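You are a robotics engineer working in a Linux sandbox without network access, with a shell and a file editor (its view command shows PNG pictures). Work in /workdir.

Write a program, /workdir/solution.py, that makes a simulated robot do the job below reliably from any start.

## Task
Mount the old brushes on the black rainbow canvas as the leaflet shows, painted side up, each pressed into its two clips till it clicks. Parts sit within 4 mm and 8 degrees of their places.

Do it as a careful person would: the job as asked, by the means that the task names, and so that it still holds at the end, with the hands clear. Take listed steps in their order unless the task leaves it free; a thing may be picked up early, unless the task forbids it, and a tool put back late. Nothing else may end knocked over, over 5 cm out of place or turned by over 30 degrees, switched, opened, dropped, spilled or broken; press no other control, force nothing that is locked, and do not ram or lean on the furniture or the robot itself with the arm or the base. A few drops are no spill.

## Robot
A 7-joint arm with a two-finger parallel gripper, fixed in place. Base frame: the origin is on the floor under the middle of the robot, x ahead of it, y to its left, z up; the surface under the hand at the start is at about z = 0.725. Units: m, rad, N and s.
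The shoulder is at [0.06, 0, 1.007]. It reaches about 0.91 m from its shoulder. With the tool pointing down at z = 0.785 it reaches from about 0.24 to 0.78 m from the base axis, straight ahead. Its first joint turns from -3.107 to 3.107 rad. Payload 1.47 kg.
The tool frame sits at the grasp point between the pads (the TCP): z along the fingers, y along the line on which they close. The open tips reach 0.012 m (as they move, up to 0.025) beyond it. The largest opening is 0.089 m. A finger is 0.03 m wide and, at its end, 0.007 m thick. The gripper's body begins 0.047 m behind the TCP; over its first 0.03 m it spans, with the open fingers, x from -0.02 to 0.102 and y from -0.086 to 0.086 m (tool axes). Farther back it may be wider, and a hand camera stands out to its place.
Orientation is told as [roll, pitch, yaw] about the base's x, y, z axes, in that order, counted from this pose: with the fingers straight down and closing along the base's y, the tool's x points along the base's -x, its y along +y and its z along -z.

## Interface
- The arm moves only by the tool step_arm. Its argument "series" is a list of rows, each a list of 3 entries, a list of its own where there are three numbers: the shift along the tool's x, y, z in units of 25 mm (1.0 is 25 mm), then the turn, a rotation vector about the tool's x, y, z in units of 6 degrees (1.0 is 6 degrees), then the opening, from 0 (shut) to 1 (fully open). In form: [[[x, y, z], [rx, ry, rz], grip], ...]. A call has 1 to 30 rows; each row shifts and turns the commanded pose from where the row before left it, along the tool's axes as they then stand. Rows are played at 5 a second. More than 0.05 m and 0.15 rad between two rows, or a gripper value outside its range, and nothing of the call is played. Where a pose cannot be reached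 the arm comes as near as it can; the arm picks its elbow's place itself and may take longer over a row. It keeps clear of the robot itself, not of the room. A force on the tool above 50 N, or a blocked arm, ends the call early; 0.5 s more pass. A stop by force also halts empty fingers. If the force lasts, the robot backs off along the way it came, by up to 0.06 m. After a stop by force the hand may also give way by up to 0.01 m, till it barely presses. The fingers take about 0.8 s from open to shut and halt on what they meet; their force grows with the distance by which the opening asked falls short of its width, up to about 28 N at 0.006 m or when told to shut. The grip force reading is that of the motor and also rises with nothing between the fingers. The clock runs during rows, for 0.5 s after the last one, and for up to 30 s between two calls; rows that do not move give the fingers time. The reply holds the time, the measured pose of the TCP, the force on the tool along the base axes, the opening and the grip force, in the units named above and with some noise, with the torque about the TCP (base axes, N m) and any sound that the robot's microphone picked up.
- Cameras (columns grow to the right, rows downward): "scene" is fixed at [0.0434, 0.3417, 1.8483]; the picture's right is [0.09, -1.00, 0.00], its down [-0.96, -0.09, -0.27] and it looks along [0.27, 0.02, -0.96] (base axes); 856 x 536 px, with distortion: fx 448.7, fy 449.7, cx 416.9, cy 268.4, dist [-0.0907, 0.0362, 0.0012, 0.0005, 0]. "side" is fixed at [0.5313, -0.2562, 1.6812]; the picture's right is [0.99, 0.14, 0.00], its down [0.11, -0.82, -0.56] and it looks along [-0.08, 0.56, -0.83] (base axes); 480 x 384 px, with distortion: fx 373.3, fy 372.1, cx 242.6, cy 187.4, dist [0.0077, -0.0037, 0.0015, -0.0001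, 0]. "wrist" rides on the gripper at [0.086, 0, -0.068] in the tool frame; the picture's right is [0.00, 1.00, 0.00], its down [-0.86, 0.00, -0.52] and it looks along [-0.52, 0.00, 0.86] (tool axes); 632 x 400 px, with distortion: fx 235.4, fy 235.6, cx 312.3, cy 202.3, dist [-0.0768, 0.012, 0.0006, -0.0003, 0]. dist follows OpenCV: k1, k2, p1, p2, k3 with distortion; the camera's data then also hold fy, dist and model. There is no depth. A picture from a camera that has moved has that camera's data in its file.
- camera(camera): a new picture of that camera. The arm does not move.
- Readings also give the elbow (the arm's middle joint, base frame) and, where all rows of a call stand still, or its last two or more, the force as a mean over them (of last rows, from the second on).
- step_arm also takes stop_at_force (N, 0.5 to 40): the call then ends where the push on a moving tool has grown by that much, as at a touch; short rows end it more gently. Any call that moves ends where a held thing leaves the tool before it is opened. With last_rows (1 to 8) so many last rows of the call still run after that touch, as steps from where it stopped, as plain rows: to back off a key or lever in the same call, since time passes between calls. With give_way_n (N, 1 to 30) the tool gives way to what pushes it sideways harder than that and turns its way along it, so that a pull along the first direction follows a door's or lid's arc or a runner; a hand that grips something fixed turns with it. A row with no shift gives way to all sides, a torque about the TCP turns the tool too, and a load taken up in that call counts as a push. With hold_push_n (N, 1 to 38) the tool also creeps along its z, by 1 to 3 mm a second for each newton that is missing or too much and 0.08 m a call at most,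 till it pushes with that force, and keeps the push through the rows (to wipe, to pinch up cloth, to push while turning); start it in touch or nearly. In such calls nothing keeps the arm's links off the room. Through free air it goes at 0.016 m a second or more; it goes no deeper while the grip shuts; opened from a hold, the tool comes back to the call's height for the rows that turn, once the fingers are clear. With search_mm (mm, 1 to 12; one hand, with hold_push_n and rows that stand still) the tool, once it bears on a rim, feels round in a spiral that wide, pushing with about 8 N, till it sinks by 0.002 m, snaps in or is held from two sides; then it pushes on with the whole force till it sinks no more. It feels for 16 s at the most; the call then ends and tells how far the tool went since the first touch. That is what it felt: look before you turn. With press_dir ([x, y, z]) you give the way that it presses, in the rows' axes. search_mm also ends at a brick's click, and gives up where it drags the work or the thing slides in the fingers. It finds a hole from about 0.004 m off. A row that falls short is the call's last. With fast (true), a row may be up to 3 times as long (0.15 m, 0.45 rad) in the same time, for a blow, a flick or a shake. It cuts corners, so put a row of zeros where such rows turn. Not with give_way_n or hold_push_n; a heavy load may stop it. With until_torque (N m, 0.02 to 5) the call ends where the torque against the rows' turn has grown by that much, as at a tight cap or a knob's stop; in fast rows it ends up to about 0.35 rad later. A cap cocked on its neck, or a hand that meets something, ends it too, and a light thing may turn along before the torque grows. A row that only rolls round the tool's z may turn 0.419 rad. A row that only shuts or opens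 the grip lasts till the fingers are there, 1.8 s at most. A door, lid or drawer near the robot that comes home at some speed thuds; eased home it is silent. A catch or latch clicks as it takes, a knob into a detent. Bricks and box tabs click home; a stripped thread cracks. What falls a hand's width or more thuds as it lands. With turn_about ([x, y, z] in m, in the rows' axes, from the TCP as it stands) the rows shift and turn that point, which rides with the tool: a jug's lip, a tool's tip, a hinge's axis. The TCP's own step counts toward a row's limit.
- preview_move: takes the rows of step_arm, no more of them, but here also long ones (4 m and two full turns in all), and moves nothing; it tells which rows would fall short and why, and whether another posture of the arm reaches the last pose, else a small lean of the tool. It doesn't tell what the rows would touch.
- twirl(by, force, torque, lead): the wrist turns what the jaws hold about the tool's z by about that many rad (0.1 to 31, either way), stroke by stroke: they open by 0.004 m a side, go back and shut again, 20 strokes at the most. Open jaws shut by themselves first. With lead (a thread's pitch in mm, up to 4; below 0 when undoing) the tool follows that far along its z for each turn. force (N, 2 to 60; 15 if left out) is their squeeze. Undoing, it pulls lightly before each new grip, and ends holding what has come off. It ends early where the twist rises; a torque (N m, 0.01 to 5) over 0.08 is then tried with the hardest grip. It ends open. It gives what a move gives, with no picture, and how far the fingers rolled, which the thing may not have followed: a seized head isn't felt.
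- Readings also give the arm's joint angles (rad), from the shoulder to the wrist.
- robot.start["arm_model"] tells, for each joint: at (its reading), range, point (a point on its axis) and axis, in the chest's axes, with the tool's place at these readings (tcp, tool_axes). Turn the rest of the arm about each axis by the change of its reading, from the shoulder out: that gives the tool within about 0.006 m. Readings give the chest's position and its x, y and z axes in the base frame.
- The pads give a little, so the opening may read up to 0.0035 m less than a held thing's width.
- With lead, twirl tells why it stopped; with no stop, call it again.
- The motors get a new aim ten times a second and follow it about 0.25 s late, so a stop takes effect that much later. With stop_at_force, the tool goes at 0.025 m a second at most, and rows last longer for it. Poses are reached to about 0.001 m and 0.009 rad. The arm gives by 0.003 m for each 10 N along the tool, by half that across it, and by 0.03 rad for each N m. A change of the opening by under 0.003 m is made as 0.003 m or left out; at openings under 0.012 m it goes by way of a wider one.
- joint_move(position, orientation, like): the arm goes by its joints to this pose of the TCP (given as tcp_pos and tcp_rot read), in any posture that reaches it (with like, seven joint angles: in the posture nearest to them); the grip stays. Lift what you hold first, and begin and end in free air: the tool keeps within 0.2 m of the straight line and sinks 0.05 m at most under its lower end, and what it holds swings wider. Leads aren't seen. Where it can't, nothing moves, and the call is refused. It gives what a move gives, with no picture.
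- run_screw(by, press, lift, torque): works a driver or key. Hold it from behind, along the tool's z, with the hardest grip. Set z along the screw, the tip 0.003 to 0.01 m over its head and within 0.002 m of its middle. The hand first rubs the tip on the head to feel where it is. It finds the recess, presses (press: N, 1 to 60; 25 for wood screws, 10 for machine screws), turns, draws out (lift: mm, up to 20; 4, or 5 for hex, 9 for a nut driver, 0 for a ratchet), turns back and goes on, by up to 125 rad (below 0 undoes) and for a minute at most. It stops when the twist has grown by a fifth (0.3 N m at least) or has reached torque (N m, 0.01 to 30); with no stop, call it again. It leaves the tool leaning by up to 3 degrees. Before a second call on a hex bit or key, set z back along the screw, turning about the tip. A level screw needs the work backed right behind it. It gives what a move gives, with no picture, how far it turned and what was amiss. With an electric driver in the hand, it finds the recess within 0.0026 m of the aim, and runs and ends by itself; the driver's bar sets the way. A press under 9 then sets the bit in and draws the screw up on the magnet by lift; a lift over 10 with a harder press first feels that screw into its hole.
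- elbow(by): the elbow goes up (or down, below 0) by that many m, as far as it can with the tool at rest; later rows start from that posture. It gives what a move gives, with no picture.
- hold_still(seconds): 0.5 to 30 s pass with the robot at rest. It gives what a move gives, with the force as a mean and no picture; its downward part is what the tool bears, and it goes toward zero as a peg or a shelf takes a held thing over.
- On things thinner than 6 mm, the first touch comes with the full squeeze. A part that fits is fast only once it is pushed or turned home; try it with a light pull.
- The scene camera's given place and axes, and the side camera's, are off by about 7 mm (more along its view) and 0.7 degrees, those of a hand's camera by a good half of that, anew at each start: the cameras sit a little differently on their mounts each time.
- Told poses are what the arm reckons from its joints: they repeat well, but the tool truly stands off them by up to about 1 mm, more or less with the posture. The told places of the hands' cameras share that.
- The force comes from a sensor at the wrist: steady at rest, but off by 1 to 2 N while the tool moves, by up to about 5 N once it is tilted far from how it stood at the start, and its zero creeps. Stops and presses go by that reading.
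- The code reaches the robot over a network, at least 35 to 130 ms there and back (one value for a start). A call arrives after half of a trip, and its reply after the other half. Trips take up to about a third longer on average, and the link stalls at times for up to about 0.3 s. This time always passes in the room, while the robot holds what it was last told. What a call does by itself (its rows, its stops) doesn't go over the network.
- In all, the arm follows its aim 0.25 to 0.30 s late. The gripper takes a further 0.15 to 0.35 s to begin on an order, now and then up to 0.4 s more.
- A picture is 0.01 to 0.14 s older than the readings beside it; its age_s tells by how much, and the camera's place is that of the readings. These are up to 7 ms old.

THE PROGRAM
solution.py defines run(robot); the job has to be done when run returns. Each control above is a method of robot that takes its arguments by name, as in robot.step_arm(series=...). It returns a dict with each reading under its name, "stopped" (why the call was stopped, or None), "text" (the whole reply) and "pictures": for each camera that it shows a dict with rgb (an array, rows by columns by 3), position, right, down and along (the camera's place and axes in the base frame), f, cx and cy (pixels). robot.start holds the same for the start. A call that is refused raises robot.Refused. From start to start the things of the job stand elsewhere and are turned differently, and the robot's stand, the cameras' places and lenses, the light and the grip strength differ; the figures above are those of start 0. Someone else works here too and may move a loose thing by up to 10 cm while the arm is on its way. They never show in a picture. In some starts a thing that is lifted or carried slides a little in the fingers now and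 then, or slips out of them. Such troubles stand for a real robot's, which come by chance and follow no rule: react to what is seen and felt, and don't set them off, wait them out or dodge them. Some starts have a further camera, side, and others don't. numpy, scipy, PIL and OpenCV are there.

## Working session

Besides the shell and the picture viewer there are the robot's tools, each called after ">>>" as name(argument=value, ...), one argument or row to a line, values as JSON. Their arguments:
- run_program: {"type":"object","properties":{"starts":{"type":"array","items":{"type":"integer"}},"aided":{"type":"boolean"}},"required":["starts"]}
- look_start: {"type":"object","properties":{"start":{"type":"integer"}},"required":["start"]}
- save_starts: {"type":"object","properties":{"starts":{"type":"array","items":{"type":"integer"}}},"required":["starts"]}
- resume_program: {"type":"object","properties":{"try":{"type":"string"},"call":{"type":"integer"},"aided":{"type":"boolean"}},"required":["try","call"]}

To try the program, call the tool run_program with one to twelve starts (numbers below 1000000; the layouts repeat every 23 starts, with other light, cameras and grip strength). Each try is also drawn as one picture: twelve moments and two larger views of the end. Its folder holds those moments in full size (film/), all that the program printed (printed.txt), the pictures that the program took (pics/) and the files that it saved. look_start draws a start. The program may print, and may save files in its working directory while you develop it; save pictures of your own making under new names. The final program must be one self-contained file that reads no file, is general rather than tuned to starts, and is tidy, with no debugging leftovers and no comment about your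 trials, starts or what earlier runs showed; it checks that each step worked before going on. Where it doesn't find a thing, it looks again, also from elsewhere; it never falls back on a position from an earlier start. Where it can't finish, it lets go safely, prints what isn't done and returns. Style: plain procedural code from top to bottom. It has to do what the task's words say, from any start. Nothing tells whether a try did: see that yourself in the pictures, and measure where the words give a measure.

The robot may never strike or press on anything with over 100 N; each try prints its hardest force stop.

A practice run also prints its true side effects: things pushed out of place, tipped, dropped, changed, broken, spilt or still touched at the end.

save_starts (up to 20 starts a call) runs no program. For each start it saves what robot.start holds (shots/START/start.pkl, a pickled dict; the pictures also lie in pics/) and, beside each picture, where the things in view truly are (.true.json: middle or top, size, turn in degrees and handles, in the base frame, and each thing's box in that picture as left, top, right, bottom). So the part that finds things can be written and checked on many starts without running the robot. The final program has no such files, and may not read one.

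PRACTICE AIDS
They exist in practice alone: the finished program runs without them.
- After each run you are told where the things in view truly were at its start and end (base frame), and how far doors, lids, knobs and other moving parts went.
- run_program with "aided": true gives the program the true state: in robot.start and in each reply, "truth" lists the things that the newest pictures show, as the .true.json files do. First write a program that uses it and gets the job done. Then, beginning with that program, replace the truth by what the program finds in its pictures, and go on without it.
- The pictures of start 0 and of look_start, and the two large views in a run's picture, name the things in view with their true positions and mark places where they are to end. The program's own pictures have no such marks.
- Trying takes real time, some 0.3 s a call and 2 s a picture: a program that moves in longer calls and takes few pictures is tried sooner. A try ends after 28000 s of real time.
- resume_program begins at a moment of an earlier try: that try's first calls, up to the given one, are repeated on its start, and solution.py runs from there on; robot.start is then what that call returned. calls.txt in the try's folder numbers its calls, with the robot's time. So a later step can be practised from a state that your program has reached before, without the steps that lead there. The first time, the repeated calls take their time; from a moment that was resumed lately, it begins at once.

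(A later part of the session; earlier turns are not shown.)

```bash
cd /workdir && wc -l src/*.py && cat mk.sh && cat src/a_head.py src/b_cam.py
```

```text
   56 src/a_head.py
   56 src/b_cam.py
  158 src/c_canvas.py
  196 src/d_arm.py
   54 src/dev.py
  293 src/e_brush.py
   15 src/e_stub.py
  448 src/f_job.py
 1276 total
#!/bin/bash
cd /workdir/src
cat a_head.py b_cam.py c_canvas.py d_arm.py ${1:-e_brush.py} f_job.py dev.py > ../solution.py
python -m py_compile ../solution.py
"""Mounts the fourteen painted brushes in their clips on the rainbow canvas, lane by lane."""
from types import SimpleNamespace

import cv2
import numpy as np
from scipy.optimize import least_squares
from scipy.spatial.transform import Rotation

# Sizes of the kit, in m. Canvas axes: u to the right along the paint, v from the paint to the pegs.
TABLE_Z = 0.725
CANVAS_Z = REST_Z = TABLE_Z + 0.018
HALF_U, HALF_V = 0.202, 0.126
LANE_U = (np.arange(14) - 6.5) * 0.027
PEG_V = np.array([103, 99.25, 94.5, 78.75, 90.25, 95, 98.75, 96, 83.5, 83.75, 113.75, 91, 105.5, 86]) / 1000
CLIP_V = np.array([26.75, 27.5, 25.5, 21.5, 23, 20.25, 29.5, 28, 23.5, 27.5, 28.5, 25.25, 25.25, 24.75]) / 1000
CLIP_GAP = 0.058
PEG_HEIGHT = 0.020
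SEAT_HEIGHT = 0.014
TIP_TO_PEG = 0.0059
RADIUS = 0.006

# The leaflet's order: two lanes for each colour; a head width of 0 stands for a pointed brush.
COLOURS = ["green", "yellow", "orange", "red", "pink", "purple", "blue"]
LENGTH = np.array([195, 194, 188, 180, 190, 194, 188, 191, 179, 179, 207, 184, 203, 180]) / 1000
HEAD_WIDTH = np.array([20, 0, 22, 0, 0, 19, 20, 0, 18, 0, 0, 23, 0, 19]) / 1000
PAINT_RGB = np.array([[150, 205, 70], [235, 225, 70], [230, 140, 55], [215, 55, 55],
                      [230, 120, 180], [170, 75, 190], [55, 125, 210]], float)

UP = np.array([0.0, 0.0, 1.0])
S = SimpleNamespace()


def unit(a):
    return np.asarray(a, float) / np.linalg.norm(a)


def wrap(angle):
    return (angle + np.pi) % (2 * np.pi) - np.pi


def turn(vector):
    return cv2.Rodrigues(np.asarray(vector, float))[0]


def turn_vector(matrix):
    return Rotation.from_matrix(matrix).as_rotvec()


def level(angle):
    return np.array([np.cos(angle), np.sin(angle), 0.0])


def bearing(a):
    return np.arctan2(a[1], a[0])


# ---------------------------------------------------------------- cameras

def make_view(picture, on_hand=True, opening=0.0):
    u, _, vt = np.linalg.svd(np.array([picture["right"], picture["down"], picture["along"]], float).T)
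    return SimpleNamespace(rgb=np.asarray(picture["rgb"], np.float32), axes=u @ vt, on_hand=on_hand, opening=opening,
                           place=np.array(picture["position"], float), dist=np.array(picture.get("dist", [0] * 5), float),
                           focal=np.array([picture["f"], picture.get("fy", picture["f"])], float),
                           middle=np.array([picture["cx"], picture["cy"]], float))


def eye(view):
    """Place and axes of a view's camera, corrected for how the hand camera sits on its mount."""
    if not view.on_hand:
        return view.place, view.axes
    return view.place + view.axes @ S.mount[:3], view.axes @ turn(S.mount[3:])


def project(view, points):
    place, axes = eye(view)
    c = (points - place) @ axes
    depth = np.maximum(c[..., 2], 0.5 * np.hypot(c[..., 0], c[..., 1]) + 1e-9)
    x, y = c[..., 0] / depth, c[..., 1] / depth
    k1, k2, p1, p2, k3 = view.dist
    r2 = x * x + y * y
    k = 1 + r2 * (k1 + r2 * (k2 + r2 * k3))
    bent = np.stack([x * k + 2 * p1 * x * y + p2 * (r2 + 2 * x * x), y * k + p1 * (r2 + 2 * y * y) + 2 * p2 * x * y], -1)
    return bent * view.focal + view.middle


def sample(view, points, image=None):
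    """Colours at a 2-d array of points, and where these are in the picture and not behind the fingers."""
    px = project(view, points).astype(np.float32)
    height, width = view.rgb.shape[:2]
    x, y = px[..., 0], px[..., 1]
    seen = (x > 1) & (x < width - 2) & (y > 1) & (y < height - 2)
    if view.on_hand:
        side, down = np.abs(x - view.middle[0]) / view.focal[0], (y - view.middle[1]) / view.focal[1]
        inner = view.opening * 4.0
        outer = inner + 0.17 + 0.55 * np.maximum(down - 0.1, 0) + 1.5 * np.maximum(down - 0.5, 0)
        seen &= ~((down > 0.06) & (side > inner - 0.04) & (side < outer)) & (down < 0.6)
    return cv2.remap(view.rgb if image is None else image, x, y, cv2.INTER_LINEAR), seen


def grid(origin, across, along):
    """Points origin + across[j] + along[i] as rows by columns."""
    return origin + across[None, :, :] + along[:, None, :]


def peak(values):
    """Index of each row's maximum, refined by a parabola, and its height."""
    rows = np.arange(len(values))
    i = np.clip(values.argmax(1), 1, values.shape[1] - 2)
    a, b, c = values[rows, i - 1], values[rows, i], values[rows, i + 1]
    return i + np.clip(0.5 * (a - c) / np.minimum(a - 2 * b + c, -1e-9), -1, 1), b
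```

```bash
cd /workdir && cat src/c_canvas.py src/d_arm.py
```

```text
# ---------------------------------------------------------------- canvas

def canvas_axes(canvas=None):
    yaw = (S.canvas if canvas is None else canvas)[2]
    return level(yaw), level(yaw + np.pi / 2)


def on_canvas(u, v, height=0.0, canvas=None):
    """Base-frame place of canvas coordinates; a canvas pose is [x, y, yaw]."""
    canvas = S.canvas if canvas is None else canvas
    eu, ev = canvas_axes(canvas)
    return np.append(canvas[:2], CANVAS_Z) + np.multiply.outer(u, eu) + np.multiply.outer(v, ev) + np.multiply.outer(height, UP)


def in_canvas(points, canvas=None):
    canvas = S.canvas if canvas is None else canvas
    return (points - np.append(canvas[:2], CANVAS_Z)) @ np.array([*canvas_axes(canvas), UP]).T


def spot_canvas(view):
    """Rough canvas pose from its row of paint bands and its black face, with the match's quality."""
    step, size, pad = 0.005, 360, 64
    ticks = (np.arange(size) - size / 2) * step
    points = grid(np.array([0.06, 0, CANVAS_Z]), np.outer(ticks, [1, 0, 0]), np.outer(ticks, [0, 1, 0]))
    rgb, seen = sample(view, points, cv2.GaussianBlur(view.rgb, (0, 0), 1.5))
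    rgb = cv2.GaussianBlur(rgb, (0, 0), 1.0)
    marks = [((k - 3) * 0.054 + du, -0.108, PAINT_RGB[k]) for k in range(7) for du in (-0.014, 0.014)]
    marks += [(u, v, [65, 65, 68]) for u in (-0.185, -0.06, 0.06, 0.185) for v in (-0.02, 0.108)]
    marks += [(u, v, [185, 170, 135]) for u, v in ((-0.216, -0.1), (0.216, -0.1), (-0.216, 0.1), (0.216, 0.1),
                                                   (-0.1, 0.14), (0.1, 0.14))]
    opponent = np.array([[1, -1, 0], [0.5, 0.5, -1], [0.25, 0.25, 0.25]], np.float32).T
    wanted = np.array([m[2] for m in marks], np.float32) @ opponent
    wanted[:, 2] -= wanted[:, 2].mean()
    found = rgb @ opponent
    found[..., 2] -= np.percentile(view.rgb, [25, 90]).mean() * 0.75
    found = np.pad(found * seen[..., None], ((pad, pad), (pad, pad), (0, 0)))
    energy, seen = (found ** 2).sum(-1), np.pad(seen, pad).astype(np.float32)
    best = (-1, None)
    for yaw in np.radians(np.arange(0, 360, 4)):
        product, power = np.zeros((2, size, size), np.float32)
        for (u, v, _), colour in zip(marks, wanted):
            dx, dy = pad + np.round((level(yaw) * u + level(yaw + np.pi / 2) * v)[:2] / step).astype(int)
            window = np.s_[dy:dy + size, dx:dx + size]
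            product += found[window] @ colour
            power += energy[window] + (1 - seen[window]) * 0.3 * (colour @ colour)
        match = product / np.sqrt((power + 1) * (wanted ** 2).sum())
        at = np.unravel_index(match.argmax(), match.shape)
        if match[at] > best[0]:
            best = (match[at], np.append(points[at][:2], wrap(yaw)))
    return best[1], best[0]


def canvas_marks(view, canvas, reach, free_lanes):
    """Finds the canvas's edges and chalk lines near where they are expected.

    Rows: the pixel's ray in camera axes, the line's normal in (u, v), its offset along that, a weight."""
    camera = in_canvas(eye(view)[0], canvas)
    spots = []
    for sign in (-1, 1):
        if sign * camera[0] < HALF_U + 0.005:
            spots += [(sign * HALF_U, v, sign, 0, 0) for v in np.arange(-0.04, 0.12, 0.008)]
        if sign * camera[1] < HALF_V + 0.005:
            spots += [(u, sign * HALF_V, 0, sign, 0) for u in np.arange(-0.192, 0.193, 0.008)]
    if reach < 0.007:
        spots += [(LANE_U[k], v, 1, 0, 1) for k in free_lanes for v in np.arange(-0.02, PEG_V[k] - 0.014, 0.012)]
    spots = np.array(spots)
    step = 0.0003
    offsets = np.arange(-reach - 0.003, reach + 0.003, step)
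    normal, chalk = spots[:, 2:4], spots[:, 4] > 0
    profiles, seen = 0, True
    for slide in np.linspace(-0.003, 0.003, 5):
        uv = spots[:, None, :2] + offsets[None, :, None] * normal[:, None] + slide * normal[:, None, ::-1]
        rgb, visible = sample(view, on_canvas(uv[..., 0], uv[..., 1], canvas=canvas))
        profiles, seen = profiles + rgb / 5, seen & visible.all(1)
    profiles = cv2.GaussianBlur(profiles, (9, 1), 1.7)
    grey = profiles.mean(-1)
    ridge = grey[:, 10:-10] - np.maximum(grey[:, 2:-18], grey[:, 18:-2])
    change = profiles[:, 13:-7] - profiles[:, 7:-13]
    edge = np.where(normal[:, 1:] < 0, np.linalg.norm(change, axis=-1), change.mean(-1))
    index, strength = peak(np.where(chalk[:, None], ridge, edge))
    shift = offsets[10] + index * step
    good = seen & (strength > np.where(chalk, 4, 12)) & (np.abs(shift) < reach - 2 * step)
    uv = spots[:, :2] + shift[:, None] * normal
    place, axes = eye(view)
    rays = (on_canvas(uv[:, 0], uv[:, 1], canvas=canvas) - place) @ axes
    return np.column_stack([rays, normal, (spots[:, :2] * normal).sum(1), np.where(chalk, 1, 0.3)])[good], seen.sum()


def mark_errors(view, marks, canvas):
    place, axes = eye(view)
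    rays = marks[:, :3] @ axes.T
    points = in_canvas(place + rays * ((CANVAS_Z - place[2]) / rays[:, 2])[:, None], canvas)
    return (points[:, :2] * marks[:, 3:5]).sum(1) - marks[:, 5]


def fit_canvas(views, canvas, reaches, calibrate=False, free_lanes=range(14)):
    """Refines a canvas pose, and the camera's mounting if asked. Gives the pose and the share of marks that agree."""
    def errors(x):
        if calibrate:
            S.mount = x[3:]
        fit = [mark_errors(view, m, x[:3]) * m[:, 6] / scale for view, (m, _) in zip(views, marks)]
        return np.concatenate(fit + [(x[:3] - canvas) / [0.03, 0.03, 0.2], x[3:] / 0.02])

    for reach in reaches:
        marks = [canvas_marks(view, canvas, reach, free_lanes) for view in views]
        scale = max(reach / 15, 0.0004)
        first = np.append(canvas, S.mount) if calibrate else canvas
        x = least_squares(errors, first, loss="cauchy", x_scale=0.001, max_nfev=30).x
        errors(x)
        canvas = x[:3]
    agree = np.concatenate([m[np.abs(mark_errors(view, m, canvas)) < 0.0012] for view, (m, _) in zip(views, marks)])
    both_ways = min(np.count_nonzero(agree[:, 3]), np.count_nonzero(agree[:, 4])) >= 8
    return canvas, both_ways * len(agree) / max(sum(count for _, count in marks), 1)


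# ---------------------------------------------------------------- leaflet and room

LEAFLET_LEAN = np.radians(27)
LEAFLET_PICTURES = np.array([[[-148, 87], [-44, 71], [-57, 13], [-164, 31]], [[45, 81], [153, 81], [153, 12], [45, 12]]]) / 1000


def spot_leaflet(views):
    """Pose [x, y, yaw] of the leaflet's front edge from the two dark pictures at its foot, with their contrast."""
    pairs = []
    for corners in LEAFLET_PICTURES:
        for a, b in zip(corners, np.roll(corners, -1, 0)):
            inward = unit([(b - a)[1], -(b - a)[0]])
            pairs += [[a + t * (b - a) + d * inward for d in (0.008, -0.008)] for t in (0.2, 0.5, 0.8)]
    pairs = np.array(pairs).reshape(-1, 2)
    best = np.append(on_canvas(0, 0.2)[:2], S.canvas[2])
    for span, count in (([0.16, 0.16, 0.35], (41, 41, 15)), ([0.01, 0.01, 0.05], (11, 11, 11))):
        poses = best + np.stack(np.meshgrid(*[np.linspace(-s, s, n) for s, n in zip(span, count)]), -1).reshape(-1, 3)
        cos, sin, back = np.cos(poses[:, 2:]), np.sin(poses[:, 2:]), pairs[:, 1] * np.sin(LEAFLET_LEAN)
        points = np.stack([poses[:, :1] + cos * pairs[:, 0] - sin * back, poses[:, 1:2] + sin * pairs[:, 0] + cos * back,
                           TABLE_Z + 0 * cos + pairs[:, 1] * np.cos(LEAFLET_LEAN)], -1)
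        total, number = 0, 0
        for view in views:
            white, seen = sample(view, points, np.log(cv2.GaussianBlur(view.rgb.min(-1), (0, 0), 2.0) + 30))
            seen = seen[:, ::2] & seen[:, 1::2]
            total, number = total + np.clip(white[:, 1::2] - white[:, ::2], -1, 2) * seen, number + seen
        contrast = (total / np.maximum(number, 1)).mean(1)
        best = poses[contrast.argmax()]
    return best, contrast.max()


def leaflet_gap(points):
    across, back, _ = in_canvas(points, S.leaflet).T
    height = points[:, 2] - TABLE_Z
    front = height * np.sin(LEAFLET_LEAN) - back * np.cos(LEAFLET_LEAN)
    return np.linalg.norm(np.maximum([np.abs(across) - 0.21, np.max([front, back - 0.193, height - 0.265], 0)], 0), axis=0)


def room_gap(points):
    """Distance of points from the leaflet, and from the wall, sill and shelf round the table."""
    u, v, height = in_canvas(points, S.room).T
    return np.min([leaflet_gap(points), 0.4 - v, np.maximum(0.31 - v, 0.262 - height), np.maximum(u + 0.61, -0.08 - v)], 0)


# ---------------------------------------------------------------- arm

FULL_OPENING = 0.089
FINGER_END = 0.0245
CAMERA_AT = np.array([0.086, 0, -0.068])
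CAMERA_AXES = np.array([[0, 1, 0], [-0.857, 0, -0.515], [-0.515, 0, 0.857]]).T
CARRY_Z = CANVAS_Z + 0.055
# Balls [x, y, z, radius] in tool axes that cover the camera, the gripper's body and the wrist.
HAND = np.array([[x, y, z, 0.002] for x in (0.06, 0.105) for y in (-0.023, 0.023) for z in (-0.047, -0.095)]
                + [[0, y, z, 0.025] for y in (-0.045, 0.045) for z in (-0.06, -0.1)]
                + [[0.05, 0, -0.125, 0.03], [0, 0, -0.15, 0.055], [0, 0, -0.2, 0.05], [0, 0, -0.25, 0.055]])


def tool_axes(heading, lean=(0, 0, 0)):
    """Tool with the camera toward heading, and the fingers swung from straight down by the level vector lean."""
    return turn(np.cross(lean, UP)) @ np.array([level(heading), level(heading - np.pi / 2), -UP]).T


def heading_and_lean(axes):
    flat = axes[:, 2] * [1, 1, 0]
    lean = flat * np.arctan2(np.linalg.norm(flat), -axes[2, 2]) / (np.linalg.norm(flat) + 1e-12)
    return bearing(turn(np.cross(lean, UP)).T @ axes[:, 0]), lean


def outward(place):
    return bearing(place - S.shoulder)


def winding(place, axes):
    """How far the wrist is turned from having the camera on the side away from the robot."""
    return wrap(heading_and_lean(axes)[0] - outward(place))


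def forward(joints):
    model, spin, shift, axes, points = S.model, np.eye(3), S.chest, [], []
    for axis, point, angle in zip(model["axis"], model["point"], joints - model["at"]):
        axes.append(spin @ axis)
        points.append(spin @ point + shift)
        spin = spin @ turn(axis * angle)
        shift = points[-1] - spin @ point
    return spin @ model["tcp"] + shift, spin @ model["tool_axes"].T, np.array(axes), np.array(points)


def plain_joints(place, axes):
    """Joint angles for a pose with the elbow up, or None if the pose is too near the arm's limits."""
    joints, free = np.array([outward(place), 0.4, 0, 1.8, 0, 0.9, -winding(place, axes)]), [0, 1, 3, 4, 5, 6]
    for _ in range(25):
        at, turned, joint_axes, points = forward(joints)
        error = np.append(place - at, 0.3 * cv2.Rodrigues(axes @ turned.T)[0])
        if np.linalg.norm(error) < 2e-4:
            inside = 0.62 < joints[3] < 3.1 and joints[5] > 0.22 and abs(joints[4]) < 1.5 and abs(joints[6]) < 3.02
            return joints if inside else None
        jacobian = np.vstack([np.cross(joint_axes, at - points).T, 0.3 * joint_axes.T])[:, free]
        change = jacobian.T @ np.linalg.solve(jacobian @ jacobian.T + 1e-5 * np.eye(6), error)
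        joints[free] += change * min(1, 0.5 / np.abs(change).max())
    return None


def hand_gap(place, axes):
    """Clearance of the hand and of what it holds."""
    balls = HAND if S.held is None else np.vstack([HAND, np.column_stack([S.held, [0.008, 0.008]])])
    points = place + balls[:, :3] @ axes.T
    return min((room_gap(points) - balls[:, 3]).min(), (points[:len(HAND), 2] - HAND[:, 3]).min() - CANVAS_Z - 0.012)


def pose_gap(place, axes):
    """Clearance of hand and wrist in a pose; below zero if it can't be taken."""
    if np.linalg.norm(place - 0.247 * axes[:, 2] - S.shoulder) > 0.725:
        return -1.0
    joints = plain_joints(place, axes)
    return -1.0 if joints is None else min(hand_gap(place, axes), room_gap(forward(joints)[3][5:6])[0] - 0.085)


def poses_between(start, goal, step=0.045):
    """Poses along a straight line; the wrist turns the way that keeps it off its end stops."""
    (heading, lean), (_, goal_lean) = heading_and_lean(start[1]), heading_and_lean(goal[1])
    spin = winding(*goal) - winding(*start) + wrap(outward(goal[0]) - outward(start[0]))
    count = max(np.linalg.norm(goal[0] - start[0]) / step, np.hypot(spin, np.linalg.norm(goal_lean - lean)) / 0.125, 1)
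    return [(start[0] + t * (goal[0] - start[0]), tool_axes(heading + t * spin, lean + t * (goal_lean - lean)))
            for t in np.linspace(0, 1, int(np.ceil(count)) + 1)[1:]]


def note(reply):
    S.place = np.array(reply["tcp_pos"], float)
    S.axes = Rotation.from_euler("xyz", reply["tcp_rot"]).as_matrix() @ np.diag([-1.0, 1.0, -1.0])
    S.force, S.width = np.array(reply["ft_force"], float), reply["gripper_width"]
    S.joints = np.array(reply["joint angles"], float)
    S.sounds = " ".join(line for line in reply["text"].splitlines() if line.startswith("heard"))


def play(poses, in_touch=False, **options):
    """Sends the tool through the poses. Tells whether it got through without a stop."""
    for first in range(0, len(poses), 30):
        rows = []
        for place, axes in poses[first:first + 30]:
            shift, spin = (place - S.aim[0]) @ S.aim[1], turn_vector(S.aim[1].T @ axes)
            rows.append([(shift / 0.025).tolist(), (spin / np.radians(6)).tolist(), float(S.opening / FULL_OPENING)])
            S.aim = (place, axes)
        reply = S.robot.step_arm(series=rows, **options)
        note(reply)
        if reply["stopped"] or (not in_touch and np.linalg.norm(S.place - S.aim[0]) > 0.006):
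            S.aim = (S.place, S.axes)
            return False
    if not in_touch:
        S.aim = (S.aim[0] + 0.25 * (S.place - S.aim[0]), S.aim[1] @ turn(0.25 * turn_vector(S.aim[1].T @ S.axes)))
    return True


def move(place, axes=None, step=0.045, **options):
    return play(poses_between(S.aim, (place, S.aim[1] if axes is None else axes), step), **options)


def set_opening(opening):
    S.opening = opening
    play([S.aim], in_touch=True)


def feel_down(place, axes, slow=0.01):
    """Goes to a pose, gently over the last stretch, and stops at a touch. Tells whether it touched."""
    near = (place - slow * axes[:, 2], axes)
    poses = poses_between(S.aim, near, 0.005) + poses_between(near, (place, axes), 0.002)
    return not play(poses, in_touch=True, stop_at_force=4)


def detour(pose):
    """A pose over the canvas's middle row, level with the given one, where the hand can turn freely."""
    u, v, _ = in_canvas(pose[0], S.room)
    place = on_canvas(np.clip(u, -0.42, 0.42), np.clip(v, -0.04, 0.0), pose[0][2] - CANVAS_Z, S.room)
    wound = np.clip(winding(*pose) + wrap(outward(pose[0]) - outward(place)), -2.8, 2.8)
    return place, tool_axes(outward(place) + wound, 0.5 * heading_and_lean(pose[1])[1])


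def travel(place, axes):
    """Goes to a pose in free air by a way that keeps clear of the leaflet, and settles there."""
    start, goal = S.aim, (place, axes)
    wanted = min(0.025, hand_gap(*start) - 0.002, hand_gap(*goal) - 0.002)
    ways = []
    for stops in ([], [detour(start)], [detour(goal)], [detour(start), detour(goal)]):
        stops = [start] + stops + [goal]
        poses = [pose for a, b in zip(stops, stops[1:]) for pose in poses_between(a, b)]
        radius = [np.linalg.norm((pose[0] - S.shoulder)[:2]) for pose in [start] + poses]
        lack = max(wanted - min(hand_gap(*pose) for pose in poses), min(0.27, radius[0], radius[-1]) - 0.005 - min(radius), 0)
        ways.append((lack + 0.0002 * len(stops), poses))
        if lack == 0:
            break
    return play(min(ways, key=lambda way: way[0])[1] + [goal])


def straighten_arm():
    """Swings the elbow back over the hand, which must stand high in free air."""
    joints = plain_joints(*S.aim)
    if joints is not None and abs(S.joints[2]) > 0.3:
        orientation = Rotation.from_matrix(S.aim[1] @ np.diag([-1.0, 1.0, -1.0])).as_euler("xyz")
        try:
            note(S.robot.joint_move(position=S.aim[0].tolist(), orientation=orientation.tolist(), like=joints.tolist()))
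        except S.robot.Refused:
            note(S.robot.elbow(by=0.3))
        S.aim = (S.place, S.axes)


def go_home():
    """Parks the hand high above the table's front, with the arm in its plain posture."""
    heading = outward(on_canvas(0, 0, canvas=S.room))
    travel(S.shoulder * [1, 1, 0] + 0.38 * level(heading) + 1.05 * UP, tool_axes(heading))
    straighten_arm()


def rise(by):
    """Draws the hand up along its fingers, as far as the arm reaches."""
    return move(S.aim[0] - by * S.aim[1][:, 2], step=0.02)


def look():
    view = make_view(S.robot.camera(camera="wrist")["pictures"]["wrist"], True, S.width)
    view.tool = (S.place, S.axes)
    return view


def view_from(place, axes):
    """The geometry of the view that the hand camera would have in a pose, with the fingers shut."""
    return SimpleNamespace(**{**vars(S.first_view), "place": place + axes @ CAMERA_AT, "axes": axes @ CAMERA_AXES, "opening": 0.0})


def look_from(u, v, height, heading, lean):
    """Takes a picture from a place over the canvas's frame, or from the nearest one that the arm can take."""
    heading = S.room[2] + np.pi / 2 + np.radians(heading)
    axes = tool_axes(heading, np.radians(lean) * level(heading))
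    place = on_canvas(u, v, height, S.room) - axes @ CAMERA_AT
    middle = S.shoulder * [1, 1, 0] + 0.4 * level(outward(place)) + place[2] * UP
    for share in np.linspace(0, 1, 21):
        if pose_gap(place + share * (middle - place), axes) > 0.03:
            break
    travel(place + share * (middle - place), axes)
    return look()
```

```bash
cd /workdir && cat src/e_brush.py
```

```text
# ---------------------------------------------------------------- seeing brushes

# Stretches in log-chroma (red over green, yellow over blue), pale to full: the seven paints, table and wood, grey.
TINTS = np.array([[[-0.15, 0.35], [-0.27, 0.7]], [[0.0, 0.36], [0.09, 1.2]], [[0.29, 0.6], [0.48, 0.98]],
                  [[0.45, 0.25], [1.0, 0.6]], [[0.17, -0.06], [0.55, 0.05]], [[0.2, -0.18], [0.45, -0.33]],
                  [[-0.17, -0.28], [-0.47, -0.7]], [[0.02, 0.1], [0.23, 0.42]], [[0.0, 0.0], [0.02, 0.1]]], np.float32)


def chroma(rgb):
    log = np.log(rgb + 20)
    return np.stack([log[..., 0] - log[..., 1], (log[..., 0] + log[..., 1]) / 2 - log[..., 2]], -1)


def paint_map(view, colours):
    """Picture with four channels: how surely a pixel shows one of these paints, its chroma and its log brightness."""
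    rgb = cv2.GaussianBlur(view.rgb, (0, 0), 0.6)
    tint, gaps = chroma(rgb) - S.cast, []
    for pale, full in TINTS:
        along = np.clip((tint - pale) @ (full - pale) / ((full - pale) @ (full - pale)), 0, 1)
        off = tint - pale - along[..., None] * (full - pale)
        gaps.append(np.hypot(off[..., 0], off[..., 1]))
    own, other = np.min([gaps[k] for k in colours], 0), np.min(np.delete(gaps, colours, 0), 0)
    return np.dstack([np.clip(0.5 + (other - own) / 0.25, 0, 1), tint, 0.35 * np.log(rgb.mean(-1) + 10)]).astype(np.float32)


def half_width(lane, s):
    """Half of a brush's width and of its thickness at distances s from the handle's tip."""
    back = LENGTH[lane] - s
    handle = np.minimum(np.interp(s, [0, 0.03, 0.045], [0.0031, 0.0053, RADIUS]), np.interp(back, [0.068, 0.08], [0.0046, RADIUS]))
    if HEAD_WIDTH[lane]:
        head = [np.interp(back, [0.025, 0.068], [end, 0.0046]) for end in (HEAD_WIDTH[lane] / 2, 0.0022)]
    else:
        head = [np.interp(back, [0, 0.005, 0.015, 0.057, 0.068], [0.0008, 0.003, 0.0055, RADIUS, 0.0046])] * 2
    return [np.where(back > 0.068, handle, size) for size in head]


def brush_axes(poses):
    yaw, pitch = poses[..., 3], poses[..., 4]
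    return np.stack([np.cos(yaw) * np.cos(pitch), np.sin(yaw) * np.cos(pitch), np.sin(pitch)], -1)


def outline_match(views, maps, lane, poses, margin):
    """How well brush poses [x, y, z, yaw, pitch] match, from 0 to about 1.

    A pose gains by the contrast across its outline, and loses where a bar goes on beyond its ends."""
    length, beyond = LENGTH[lane], margin + np.array([0.001, 0.004, 0.008, 0.014, 0.022])
    s = np.concatenate([np.linspace(0.002, length - 0.002, 36), -beyond, length + beyond])
    within = (s > 0) & (s < length)
    wide, thick = half_width(lane, s)
    axis = brush_axes(poses)
    line = poses[:, None, :3] + (length / 2 - s)[:, None] * axis[:, None]
    weight = np.append(np.tile(np.where(within, 1, -1.2), 2), [2, 2, 2, 1, 1, 1])
    painted = np.append(np.tile(np.interp(s, [0.02, 0.06], [0, 0.35]), 2), [0, 0, 0, 0.35, 0.35, 0.35])
    total, number = 0, 0
    for view, image in zip(views, maps):
        side = np.cross(axis, eye(view)[0] - poses[:, :3])
        side /= np.linalg.norm(side, axis=1, keepdims=True)
        half = np.sqrt(wide ** 2 + (thick ** 2 - wide ** 2) * side[:, 2:] ** 2)
        points = []
        for out, apart in ((-margin, 0), (margin, 0.008 + HEAD_WIDTH[lane] / 4 * (s > 0))):
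            flank = np.where(within, np.maximum(half + out, 0), apart)[..., None] * side[:, None]
            ends = [poses[:, :3] + sign * (length / 2 + out) * axis + t * spread * side
                    for sign, spread in ((1, 0.0012), (-1, HEAD_WIDTH[lane] / 4)) for t in (-1, 0, 1)]
            points += [line - flank, line + flank, np.stack(ends, 1)]
        values, seen = sample(view, np.concatenate(points, 1), image)
        (inside, outside), seen = np.split(values, 2, 1), np.logical_and(*np.split(seen, 2, 1))
        step = np.tanh(np.linalg.norm(inside[..., 1:] - outside[..., 1:], axis=-1) / 0.3) * (1 - outside[..., 0])
        contrast = painted * (inside[..., 0] - outside[..., 0]) + (1 - painted) * step
        total, number = total + (contrast * seen) @ weight, number + seen @ np.maximum(weight, 0)
    return total / (number + 8)


def fit_brush(views, maps, lane, pose, spread, margins):
    """Refines a brush pose by drawing poses round the best ones so far. Gives the pose and its match."""
    chance, scatter = np.random.default_rng(0), np.diag(np.square(spread))
    highest = CANVAS_Z + (0.028 if np.all(np.abs(in_canvas(pose[:3])[:2]) < [HALF_U + 0.015, HALF_V + 0.015]) else 0.008)
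    for margin in margins:
        poses = chance.multivariate_normal(pose, scatter, 200, method="eigh")
        slant = np.abs(np.sin(poses[:, 4])) * LENGTH[lane] / 2
        unlikely = 20 * np.maximum(TABLE_Z + 0.003 + slant - poses[:, 2], 0) + 10 * np.maximum(poses[:, 2] - highest, 0) + 2 * slant
        best = poses[np.argsort(unlikely - outline_match(views, maps, lane, poses, margin))[:20]]
        scatter = (best - pose).T @ (best - pose) / len(best) + np.diag(np.square(margin * np.array([0.1, 0.1, 0.1, 1.5, 1.5])))
        pose = best.mean(0)
    return pose, outline_match(views, maps, lane, pose[None], margins[-1])[0]


def loose_ground(points):
    """Where a loose brush may lie: on the table, but not on the leaflet, the paint or the lanes that are filled."""
    u, v, _ = np.moveaxis(in_canvas(points), -1, 0)
    across, back, _ = np.moveaxis(in_canvas(points, S.leaflet), -1, 0)
    filled = np.isin(np.round(u / 0.027 + 6.5), S.mounted)
    on_paint = (np.abs(u) < HALF_U + 0.004) & (np.abs(v) < HALF_V + 0.006) & ((v < -0.055) | filled)
    return (np.abs(u) < 0.59) & (v > -0.27) & (v < 0.42) & ~on_paint & ~((np.abs(across) < 0.22) & (back > -0.005))


def spot_bars(views):
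    """Rough poses of the strongest bars of paint on the table."""
    step, maps = 0.0025, [paint_map(view, range(7))[..., 0].copy() for view in views]
    u, v = np.meshgrid(np.arange(-0.65, 0.65, step), np.arange(-0.3, 0.42, step))
    x, y = np.meshgrid(*[np.arange(-34, 35) * step] * 2)
    best, poses = np.zeros(u.shape, np.float32), np.zeros(u.shape + (5,))
    for height in (-0.012, 0.006):
        points = on_canvas(u, v, height + 0.018 * ((np.abs(u) < HALF_U) & (np.abs(v) < HALF_V)))
        paint, number = 0, 0.5
        for view, image in zip(views, maps):
            values, seen = sample(view, points, image)
            weight = seen * (eye(view)[0][2] - CANVAS_Z) ** 2 / ((eye(view)[0] - points) ** 2).sum(-1) * 2
            paint, number = paint + values * weight, number + weight
        paint = (paint / number * loose_ground(points)).astype(np.float32)
        for angle in np.radians(np.arange(0, 180, 7.5)):
            along, off = np.abs(x * np.cos(angle) + y * np.sin(angle)), np.abs(y * np.cos(angle) - x * np.sin(angle))
            core, flank = (along < 0.08) & (off < 0.006), (along < 0.08) & (off > 0.012) & (off < 0.02)
            response = cv2.filter2D(paint, -1, (core / core.sum() - flank / flank.sum()).astype(np.float32))
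            better = response > best
            best[better], poses[better, :3], poses[better, 3] = response[better], points[better], S.canvas[2] + angle
    bars = []
    while len(bars) < 24 and best.max() > 0.12:
        pose = poses[np.unravel_index(best.argmax(), best.shape)].copy()
        along, off = ((poses[..., :3] - pose[:3]) @ np.array([level(pose[3]), level(pose[3] + np.pi / 2)]).T).transpose(2, 0, 1)
        best[(np.abs(along) < 0.17) & (np.abs(off) < 0.012 + 0.08 * np.abs(along))] = 0
        bars.append(pose)
    return bars


def tip_dullness(views, lane, pose):
    """How much darker and greyer the handle's end is than the head, from -1 to 1."""
    along = LENGTH[lane] / 2 - np.linspace(0.004, 0.028, 13)
    rgb, seen = map(np.array, zip(*[sample(view, pose[:3] + np.array([along, -along])[..., None] * brush_axes(pose)) for view in views]))
    vivid, seen = np.log(rgb.max(-1) + 10) + np.linalg.norm(chroma(rgb), axis=-1), seen.all(1)
    return np.tanh(((vivid[:, 1] - vivid[:, 0]) * seen).sum() / (seen.sum() + 1) / 0.4)


def paint_colour(views, pose):
    """The paint that a bar's most colourful pixels show."""
    points = grid(pose[:3], np.outer(np.linspace(-0.004, 0.004, 5), level(pose[3] + np.pi / 2)),
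                  np.outer(np.linspace(-0.08, 0.08, 60), brush_axes(pose)))
    tint = np.concatenate([chroma(rgb[seen]) - S.cast for rgb, seen in (sample(view, points) for view in views)] + [np.zeros((1, 2))])
    vivid = np.linalg.norm(tint - TINTS[7, 0] - np.outer(np.clip(tint[:, 1] - 0.1, 0, 0.3), [0.65, 1]), axis=1)
    hue = bearing(tint[vivid >= np.percentile(vivid, 70)].mean(0))
    return int(np.abs(wrap(bearing(TINTS[:7].mean(1).T) - hue)).argmin())


def match_both_types(views, maps, colour, pose):
    """Fits the flat and the pointed brush of a colour to a bar, either way round: {lane: (pose, match)}."""
    fits = {}
    for lane in (2 * colour, 2 * colour + 1):
        for flip in (0, np.pi):
            poses = np.array([pose + [*(slide * level(pose[3] + swing)), swing + flip, 0]
                              for slide in np.arange(-0.072, 0.073, 0.004) for swing in (-0.06, -0.03, 0, 0.03, 0.06)])
            first = poses[outline_match(views, maps, lane, poses, 0.004).argmax()]
            fit, match = fit_brush(views, maps, lane, first, [0.005, 0.005, 0.008, 0.03, 0.1], [0.004] * 3 + [0.003] * 3 + [0.002] * 4)
            match += 0.1 * tip_dullness(views, lane, fit)
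            if lane not in fits or match > fits[lane][1]:
                fits[lane] = (fit, match)
    return fits


def sight_of(view, pose):
    """The share of a brush that is in a view and not behind the fingers or the leaflet."""
    line = pose[:3] + np.outer(np.linspace(-0.1, 0.1, 11), level(pose[3]))
    rays = line + np.linspace(0.1, 0.9, 9)[:, None, None] * (eye(view)[0] - line)
    return (sample(view, line[None])[1][0] & (leaflet_gap(rays.reshape(-1, 3)).reshape(9, -1).min(0) > 0)).mean()


def spot_brushes(views):
    """All loose brushes in the pictures: their colour, their fits as either type, and how flat their heads look."""
    found, maps = [], {}
    for bar in spot_bars(views):
        merit = [sight_of(view, bar) ** 3 / np.linalg.norm(eye(view)[0] - bar[:3]) for view in views]
        chosen = [i for i in np.argsort(merit)[::-1][:3] if merit[i] >= 0.3 * max(merit)]
        colour = paint_colour([views[i] for i in chosen], bar)
        for i in chosen:
            if (i, colour) not in maps:
                maps[i, colour] = paint_map(views[i], [colour])
        fits = match_both_types([views[i] for i in chosen], [maps[i, colour] for i in chosen], colour, bar)
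        pose, match = max(fits.values(), key=lambda fit: fit[1])
        found.append(SimpleNamespace(colour=colour, fits=fits, flatness=flatness(fits), pose=pose, match=match))
    brushes = []
    for brush in sorted(found, key=lambda brush: -brush.match):
        if brush.match > 0.28 and not any(same_bar(brush.pose, other.pose) for other in brushes):
            brushes.append(brush)
    return brushes


def flatness(fits):
    return sum(match if HEAD_WIDTH[lane] else -match for lane, (_, match) in fits.items())


def same_bar(a, b):
    apart = a[:3] - b[:3]
    return abs(apart @ level(b[3])) < 0.13 and abs(apart @ level(b[3] + np.pi / 2)) < 0.009 and abs(np.sin(a[3] - b[3])) < 0.2


def as_brush(pose, lane):
    return SimpleNamespace(tip=pose[:3] + brush_axes(pose) * LENGTH[lane] / 2, axis=brush_axes(pose))


def see_again(view, lane, guess):
    """Fits both brushes of a lane's colour near a guessed pose in one close view."""
    maps = [paint_map(view, [lane // 2])]
    poses = np.array([guess + [*(aside * level(guess[3] + np.pi / 2)), swing, 0]
                      for aside in np.arange(-0.03, 0.031, 0.002) for swing in np.arange(-0.24, 0.25, 0.03)])
    return match_both_types([view], maps, lane // 2, poses[outline_match([view], maps, lane, poses, 0.004).argmax()])


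def see_in_depth(views, lane, guess):
    """Fits a brush in two close views, from its fit in the first. Gives the pose and its match in the second."""
    maps, place = [paint_map(view, [lane // 2]) for view in views], eye(views[0])[0]
    heights = np.arange(TABLE_Z + 0.003, CANVAS_Z + 0.045, 0.003)
    rays = [guess[:3] + sign * brush_axes(guess) * LENGTH[lane] / 2 - place for sign in (1, -1)]
    tips, heads = (place + np.outer((z.ravel() - place[2]) / ray[2], ray) for z, ray in zip(np.meshgrid(heights, heights), rays))
    axis = (tips - heads) / np.linalg.norm(tips - heads, axis=1, keepdims=True)
    poses = np.column_stack([tips - axis * LENGTH[lane] / 2, bearing(axis.T), np.arcsin(axis[:, 2])])
    first = poses[outline_match(views, maps, lane, poses, 0.003).argmax()]
    pose, _ = fit_brush(views, maps, lane, first, [0.003, 0.003, 0.003, 0.02, 0.04], [0.003] * 3 + [0.0018] * 4 + [0.001] * 5)
    match = outline_match(views[1:], maps[1:], lane, pose[None], 0.002)[0]
    for height in (TABLE_Z + RADIUS, REST_Z + RADIUS):
        if abs(pose[2] - height) < 0.002 and abs(pose[4]) < 0.02:
            pose[2], pose[4] = height, 0
    return pose, match


def clutter_beside(view, brush, lane):
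    """How much of a rest or of another brush lies beside a brush, for each mm along it and across it (-24 to 24)."""
    along = np.arange(-0.02, LENGTH[lane] + 0.02, 0.001)
    points = grid(brush.tip, np.outer(np.arange(-24, 25) * 0.001, level(bearing(brush.axis) - np.pi / 2)), -np.outer(along, brush.axis))
    values, seen = sample(view, points, paint_map(view, range(7)))
    wood = np.clip(((values[..., 1:3] - S.table_tint) @ [0.55, 0.83] - 0.08) / 0.08, 0, 1)
    return np.where(seen, np.maximum(values[..., 0], wood * (points[..., 2] < REST_Z + 0.003)), 0.3)


def slide_in_hand(before, after):
    """Follows the speckles of the held handle from one picture to a later one. Gives its ends in tool axes."""
    place, axes = before.tool
    spots = grid(S.held[0] - [0, 0, 0.0045], np.outer(np.linspace(-0.0025, 0.0025, 7), [0, 1, 0]),
                 np.outer(np.arange(0.004, 0.066, 0.0005), unit(S.held[1] - S.held[0]))).reshape(-1, 3)
    spots = spots[sample(before, (place + spots @ axes.T)[None])[1][0]]
    pivot = np.array([0, 0, FINGER_END - 0.0045])
    textures = []
    for view in (before, after):
        grey = np.log(view.rgb.mean(-1) + 10)
        textures.append(cv2.GaussianBlur(grey, (0, 0), 1.0) - cv2.GaussianBlur(grey, (7, 25), 1.0, sigmaY=5))

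    def moved(points, slides):
        return np.array([(points - pivot) @ turn([0, tilt, 0]).T + pivot + [along, 0, down] for along, down, tilt in slides])

    def likeness(slides):
        then = sample(before, (place + spots @ axes.T)[None], textures[0])[0][0]
        now, seen = sample(before, place + moved(spots, slides) @ axes.T, textures[1])
        return (now * seen) @ then / np.sqrt(((now * seen) ** 2).sum(1) * (then @ then) + 1e-9)

    best = np.zeros(3)
    DBG('  likeness', likeness([best])[0], len(spots))
    if len(spots) < 150 or likeness([best])[0] > 0.85:
        return S.held
    for span, count in (([0.02, 0.003, 0.24], (81, 3, 13)), ([0.0008, 0.002, 0.04], (9, 5, 9))):
        slides = best + np.stack(np.meshgrid(*[np.linspace(-s, s, n) for s, n in zip(span, count)]), -1).reshape(-1, 3)
        best = slides[(likeness(slides) - 10 * np.abs(slides[:, 1]) - 0.2 * np.abs(slides[:, 2])).argmax()]
    DBG('  slid', best * 1000, likeness([best])[0])
    return moved(S.held, [best])[0] if likeness([best])[0] > max(0.5, likeness([np.zeros(3)])[0] + 0.1) else S.held


def lane_brush(lane, height=SEAT_HEIGHT + 0.001):
    return SimpleNamespace(tip=on_canvas(LANE_U[lane], PEG_V[lane] - TIP_TO_PEG, height), axis=canvas_axes()[1])


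def read_lane(views, lane):
    """Compares the paint on the handle in a lane, seen from both sides, with that of a brush lying on its clips.

    Gives the roll, how far the tip is short of its place, and how well that accounts for the pictures."""
    brush, tint = lane_brush(lane), unit(PAINT_RGB[lane // 2] - PAINT_RGB[lane // 2].mean())
    along, across = np.arange(-0.008, LENGTH[lane] - 0.082, 0.0005), np.arange(-0.009, 0.0091, 0.00025)
    shaft = (along > 0.03) & (np.abs(along - middle_offset(lane) + CLIP_GAP / 2) > 0.009)
    rolls, profiles, models, tip = np.radians(np.arange(-172.5, 181, 7.5)), [], [], 0
    for view in views:
        sight = in_canvas(eye(view)[0]) - in_canvas(brush.tip)
        slant = np.arctan2(sight[0], sight[2])
        side = np.cos(slant) * canvas_axes()[0] - np.sin(slant) * UP
        rgb = sample(view, grid(brush.tip, np.outer(across, side), -np.outer(along, brush.axis)))[0]
        paint = rgb @ tint / (rgb.mean(-1) + 60)
        paint -= np.median(paint[:6])
        glare = np.clip((rgb.min(-1) - 120) / 60, 0, 1) * (np.abs(across) < 0.005)
        profiles.append([paint[shaft].mean(0), glare[shaft].mean(0)])
        tip = tip + (rgb @ tint)[:, np.abs(across) < 0.003].mean(1)
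        angle = slant + np.arcsin(np.clip(across / RADIUS, -1, 1)) - rolls[:, None]
        painted = np.clip((np.radians(135) - np.abs(wrap(angle))) / np.radians(30), 0, 1) * (np.abs(across) < RADIUS)
        models.append(cv2.GaussianBlur(painted, (13, 1), 2.5))
    paint, glare = np.concatenate(profiles, 1)
    seen = np.clip(2 * paint / max(np.percentile(paint, 85), 0.12) - 0.4 + glare, 0, 1)
    errors = np.abs(np.concatenate(models, 1) - seen).mean(1)
    tip = np.maximum(tip - np.median(tip[:6]), 0)
    rise = np.convolve(np.log(tip + 0.3 * np.median(tip[32:96]) + 5), [1, 1, 1, 1, 0, -1, -1, -1, -1], "valid")
    return rolls[errors.argmin()], along[4 + rise[:60].argmax()], 1 - errors.min()
```

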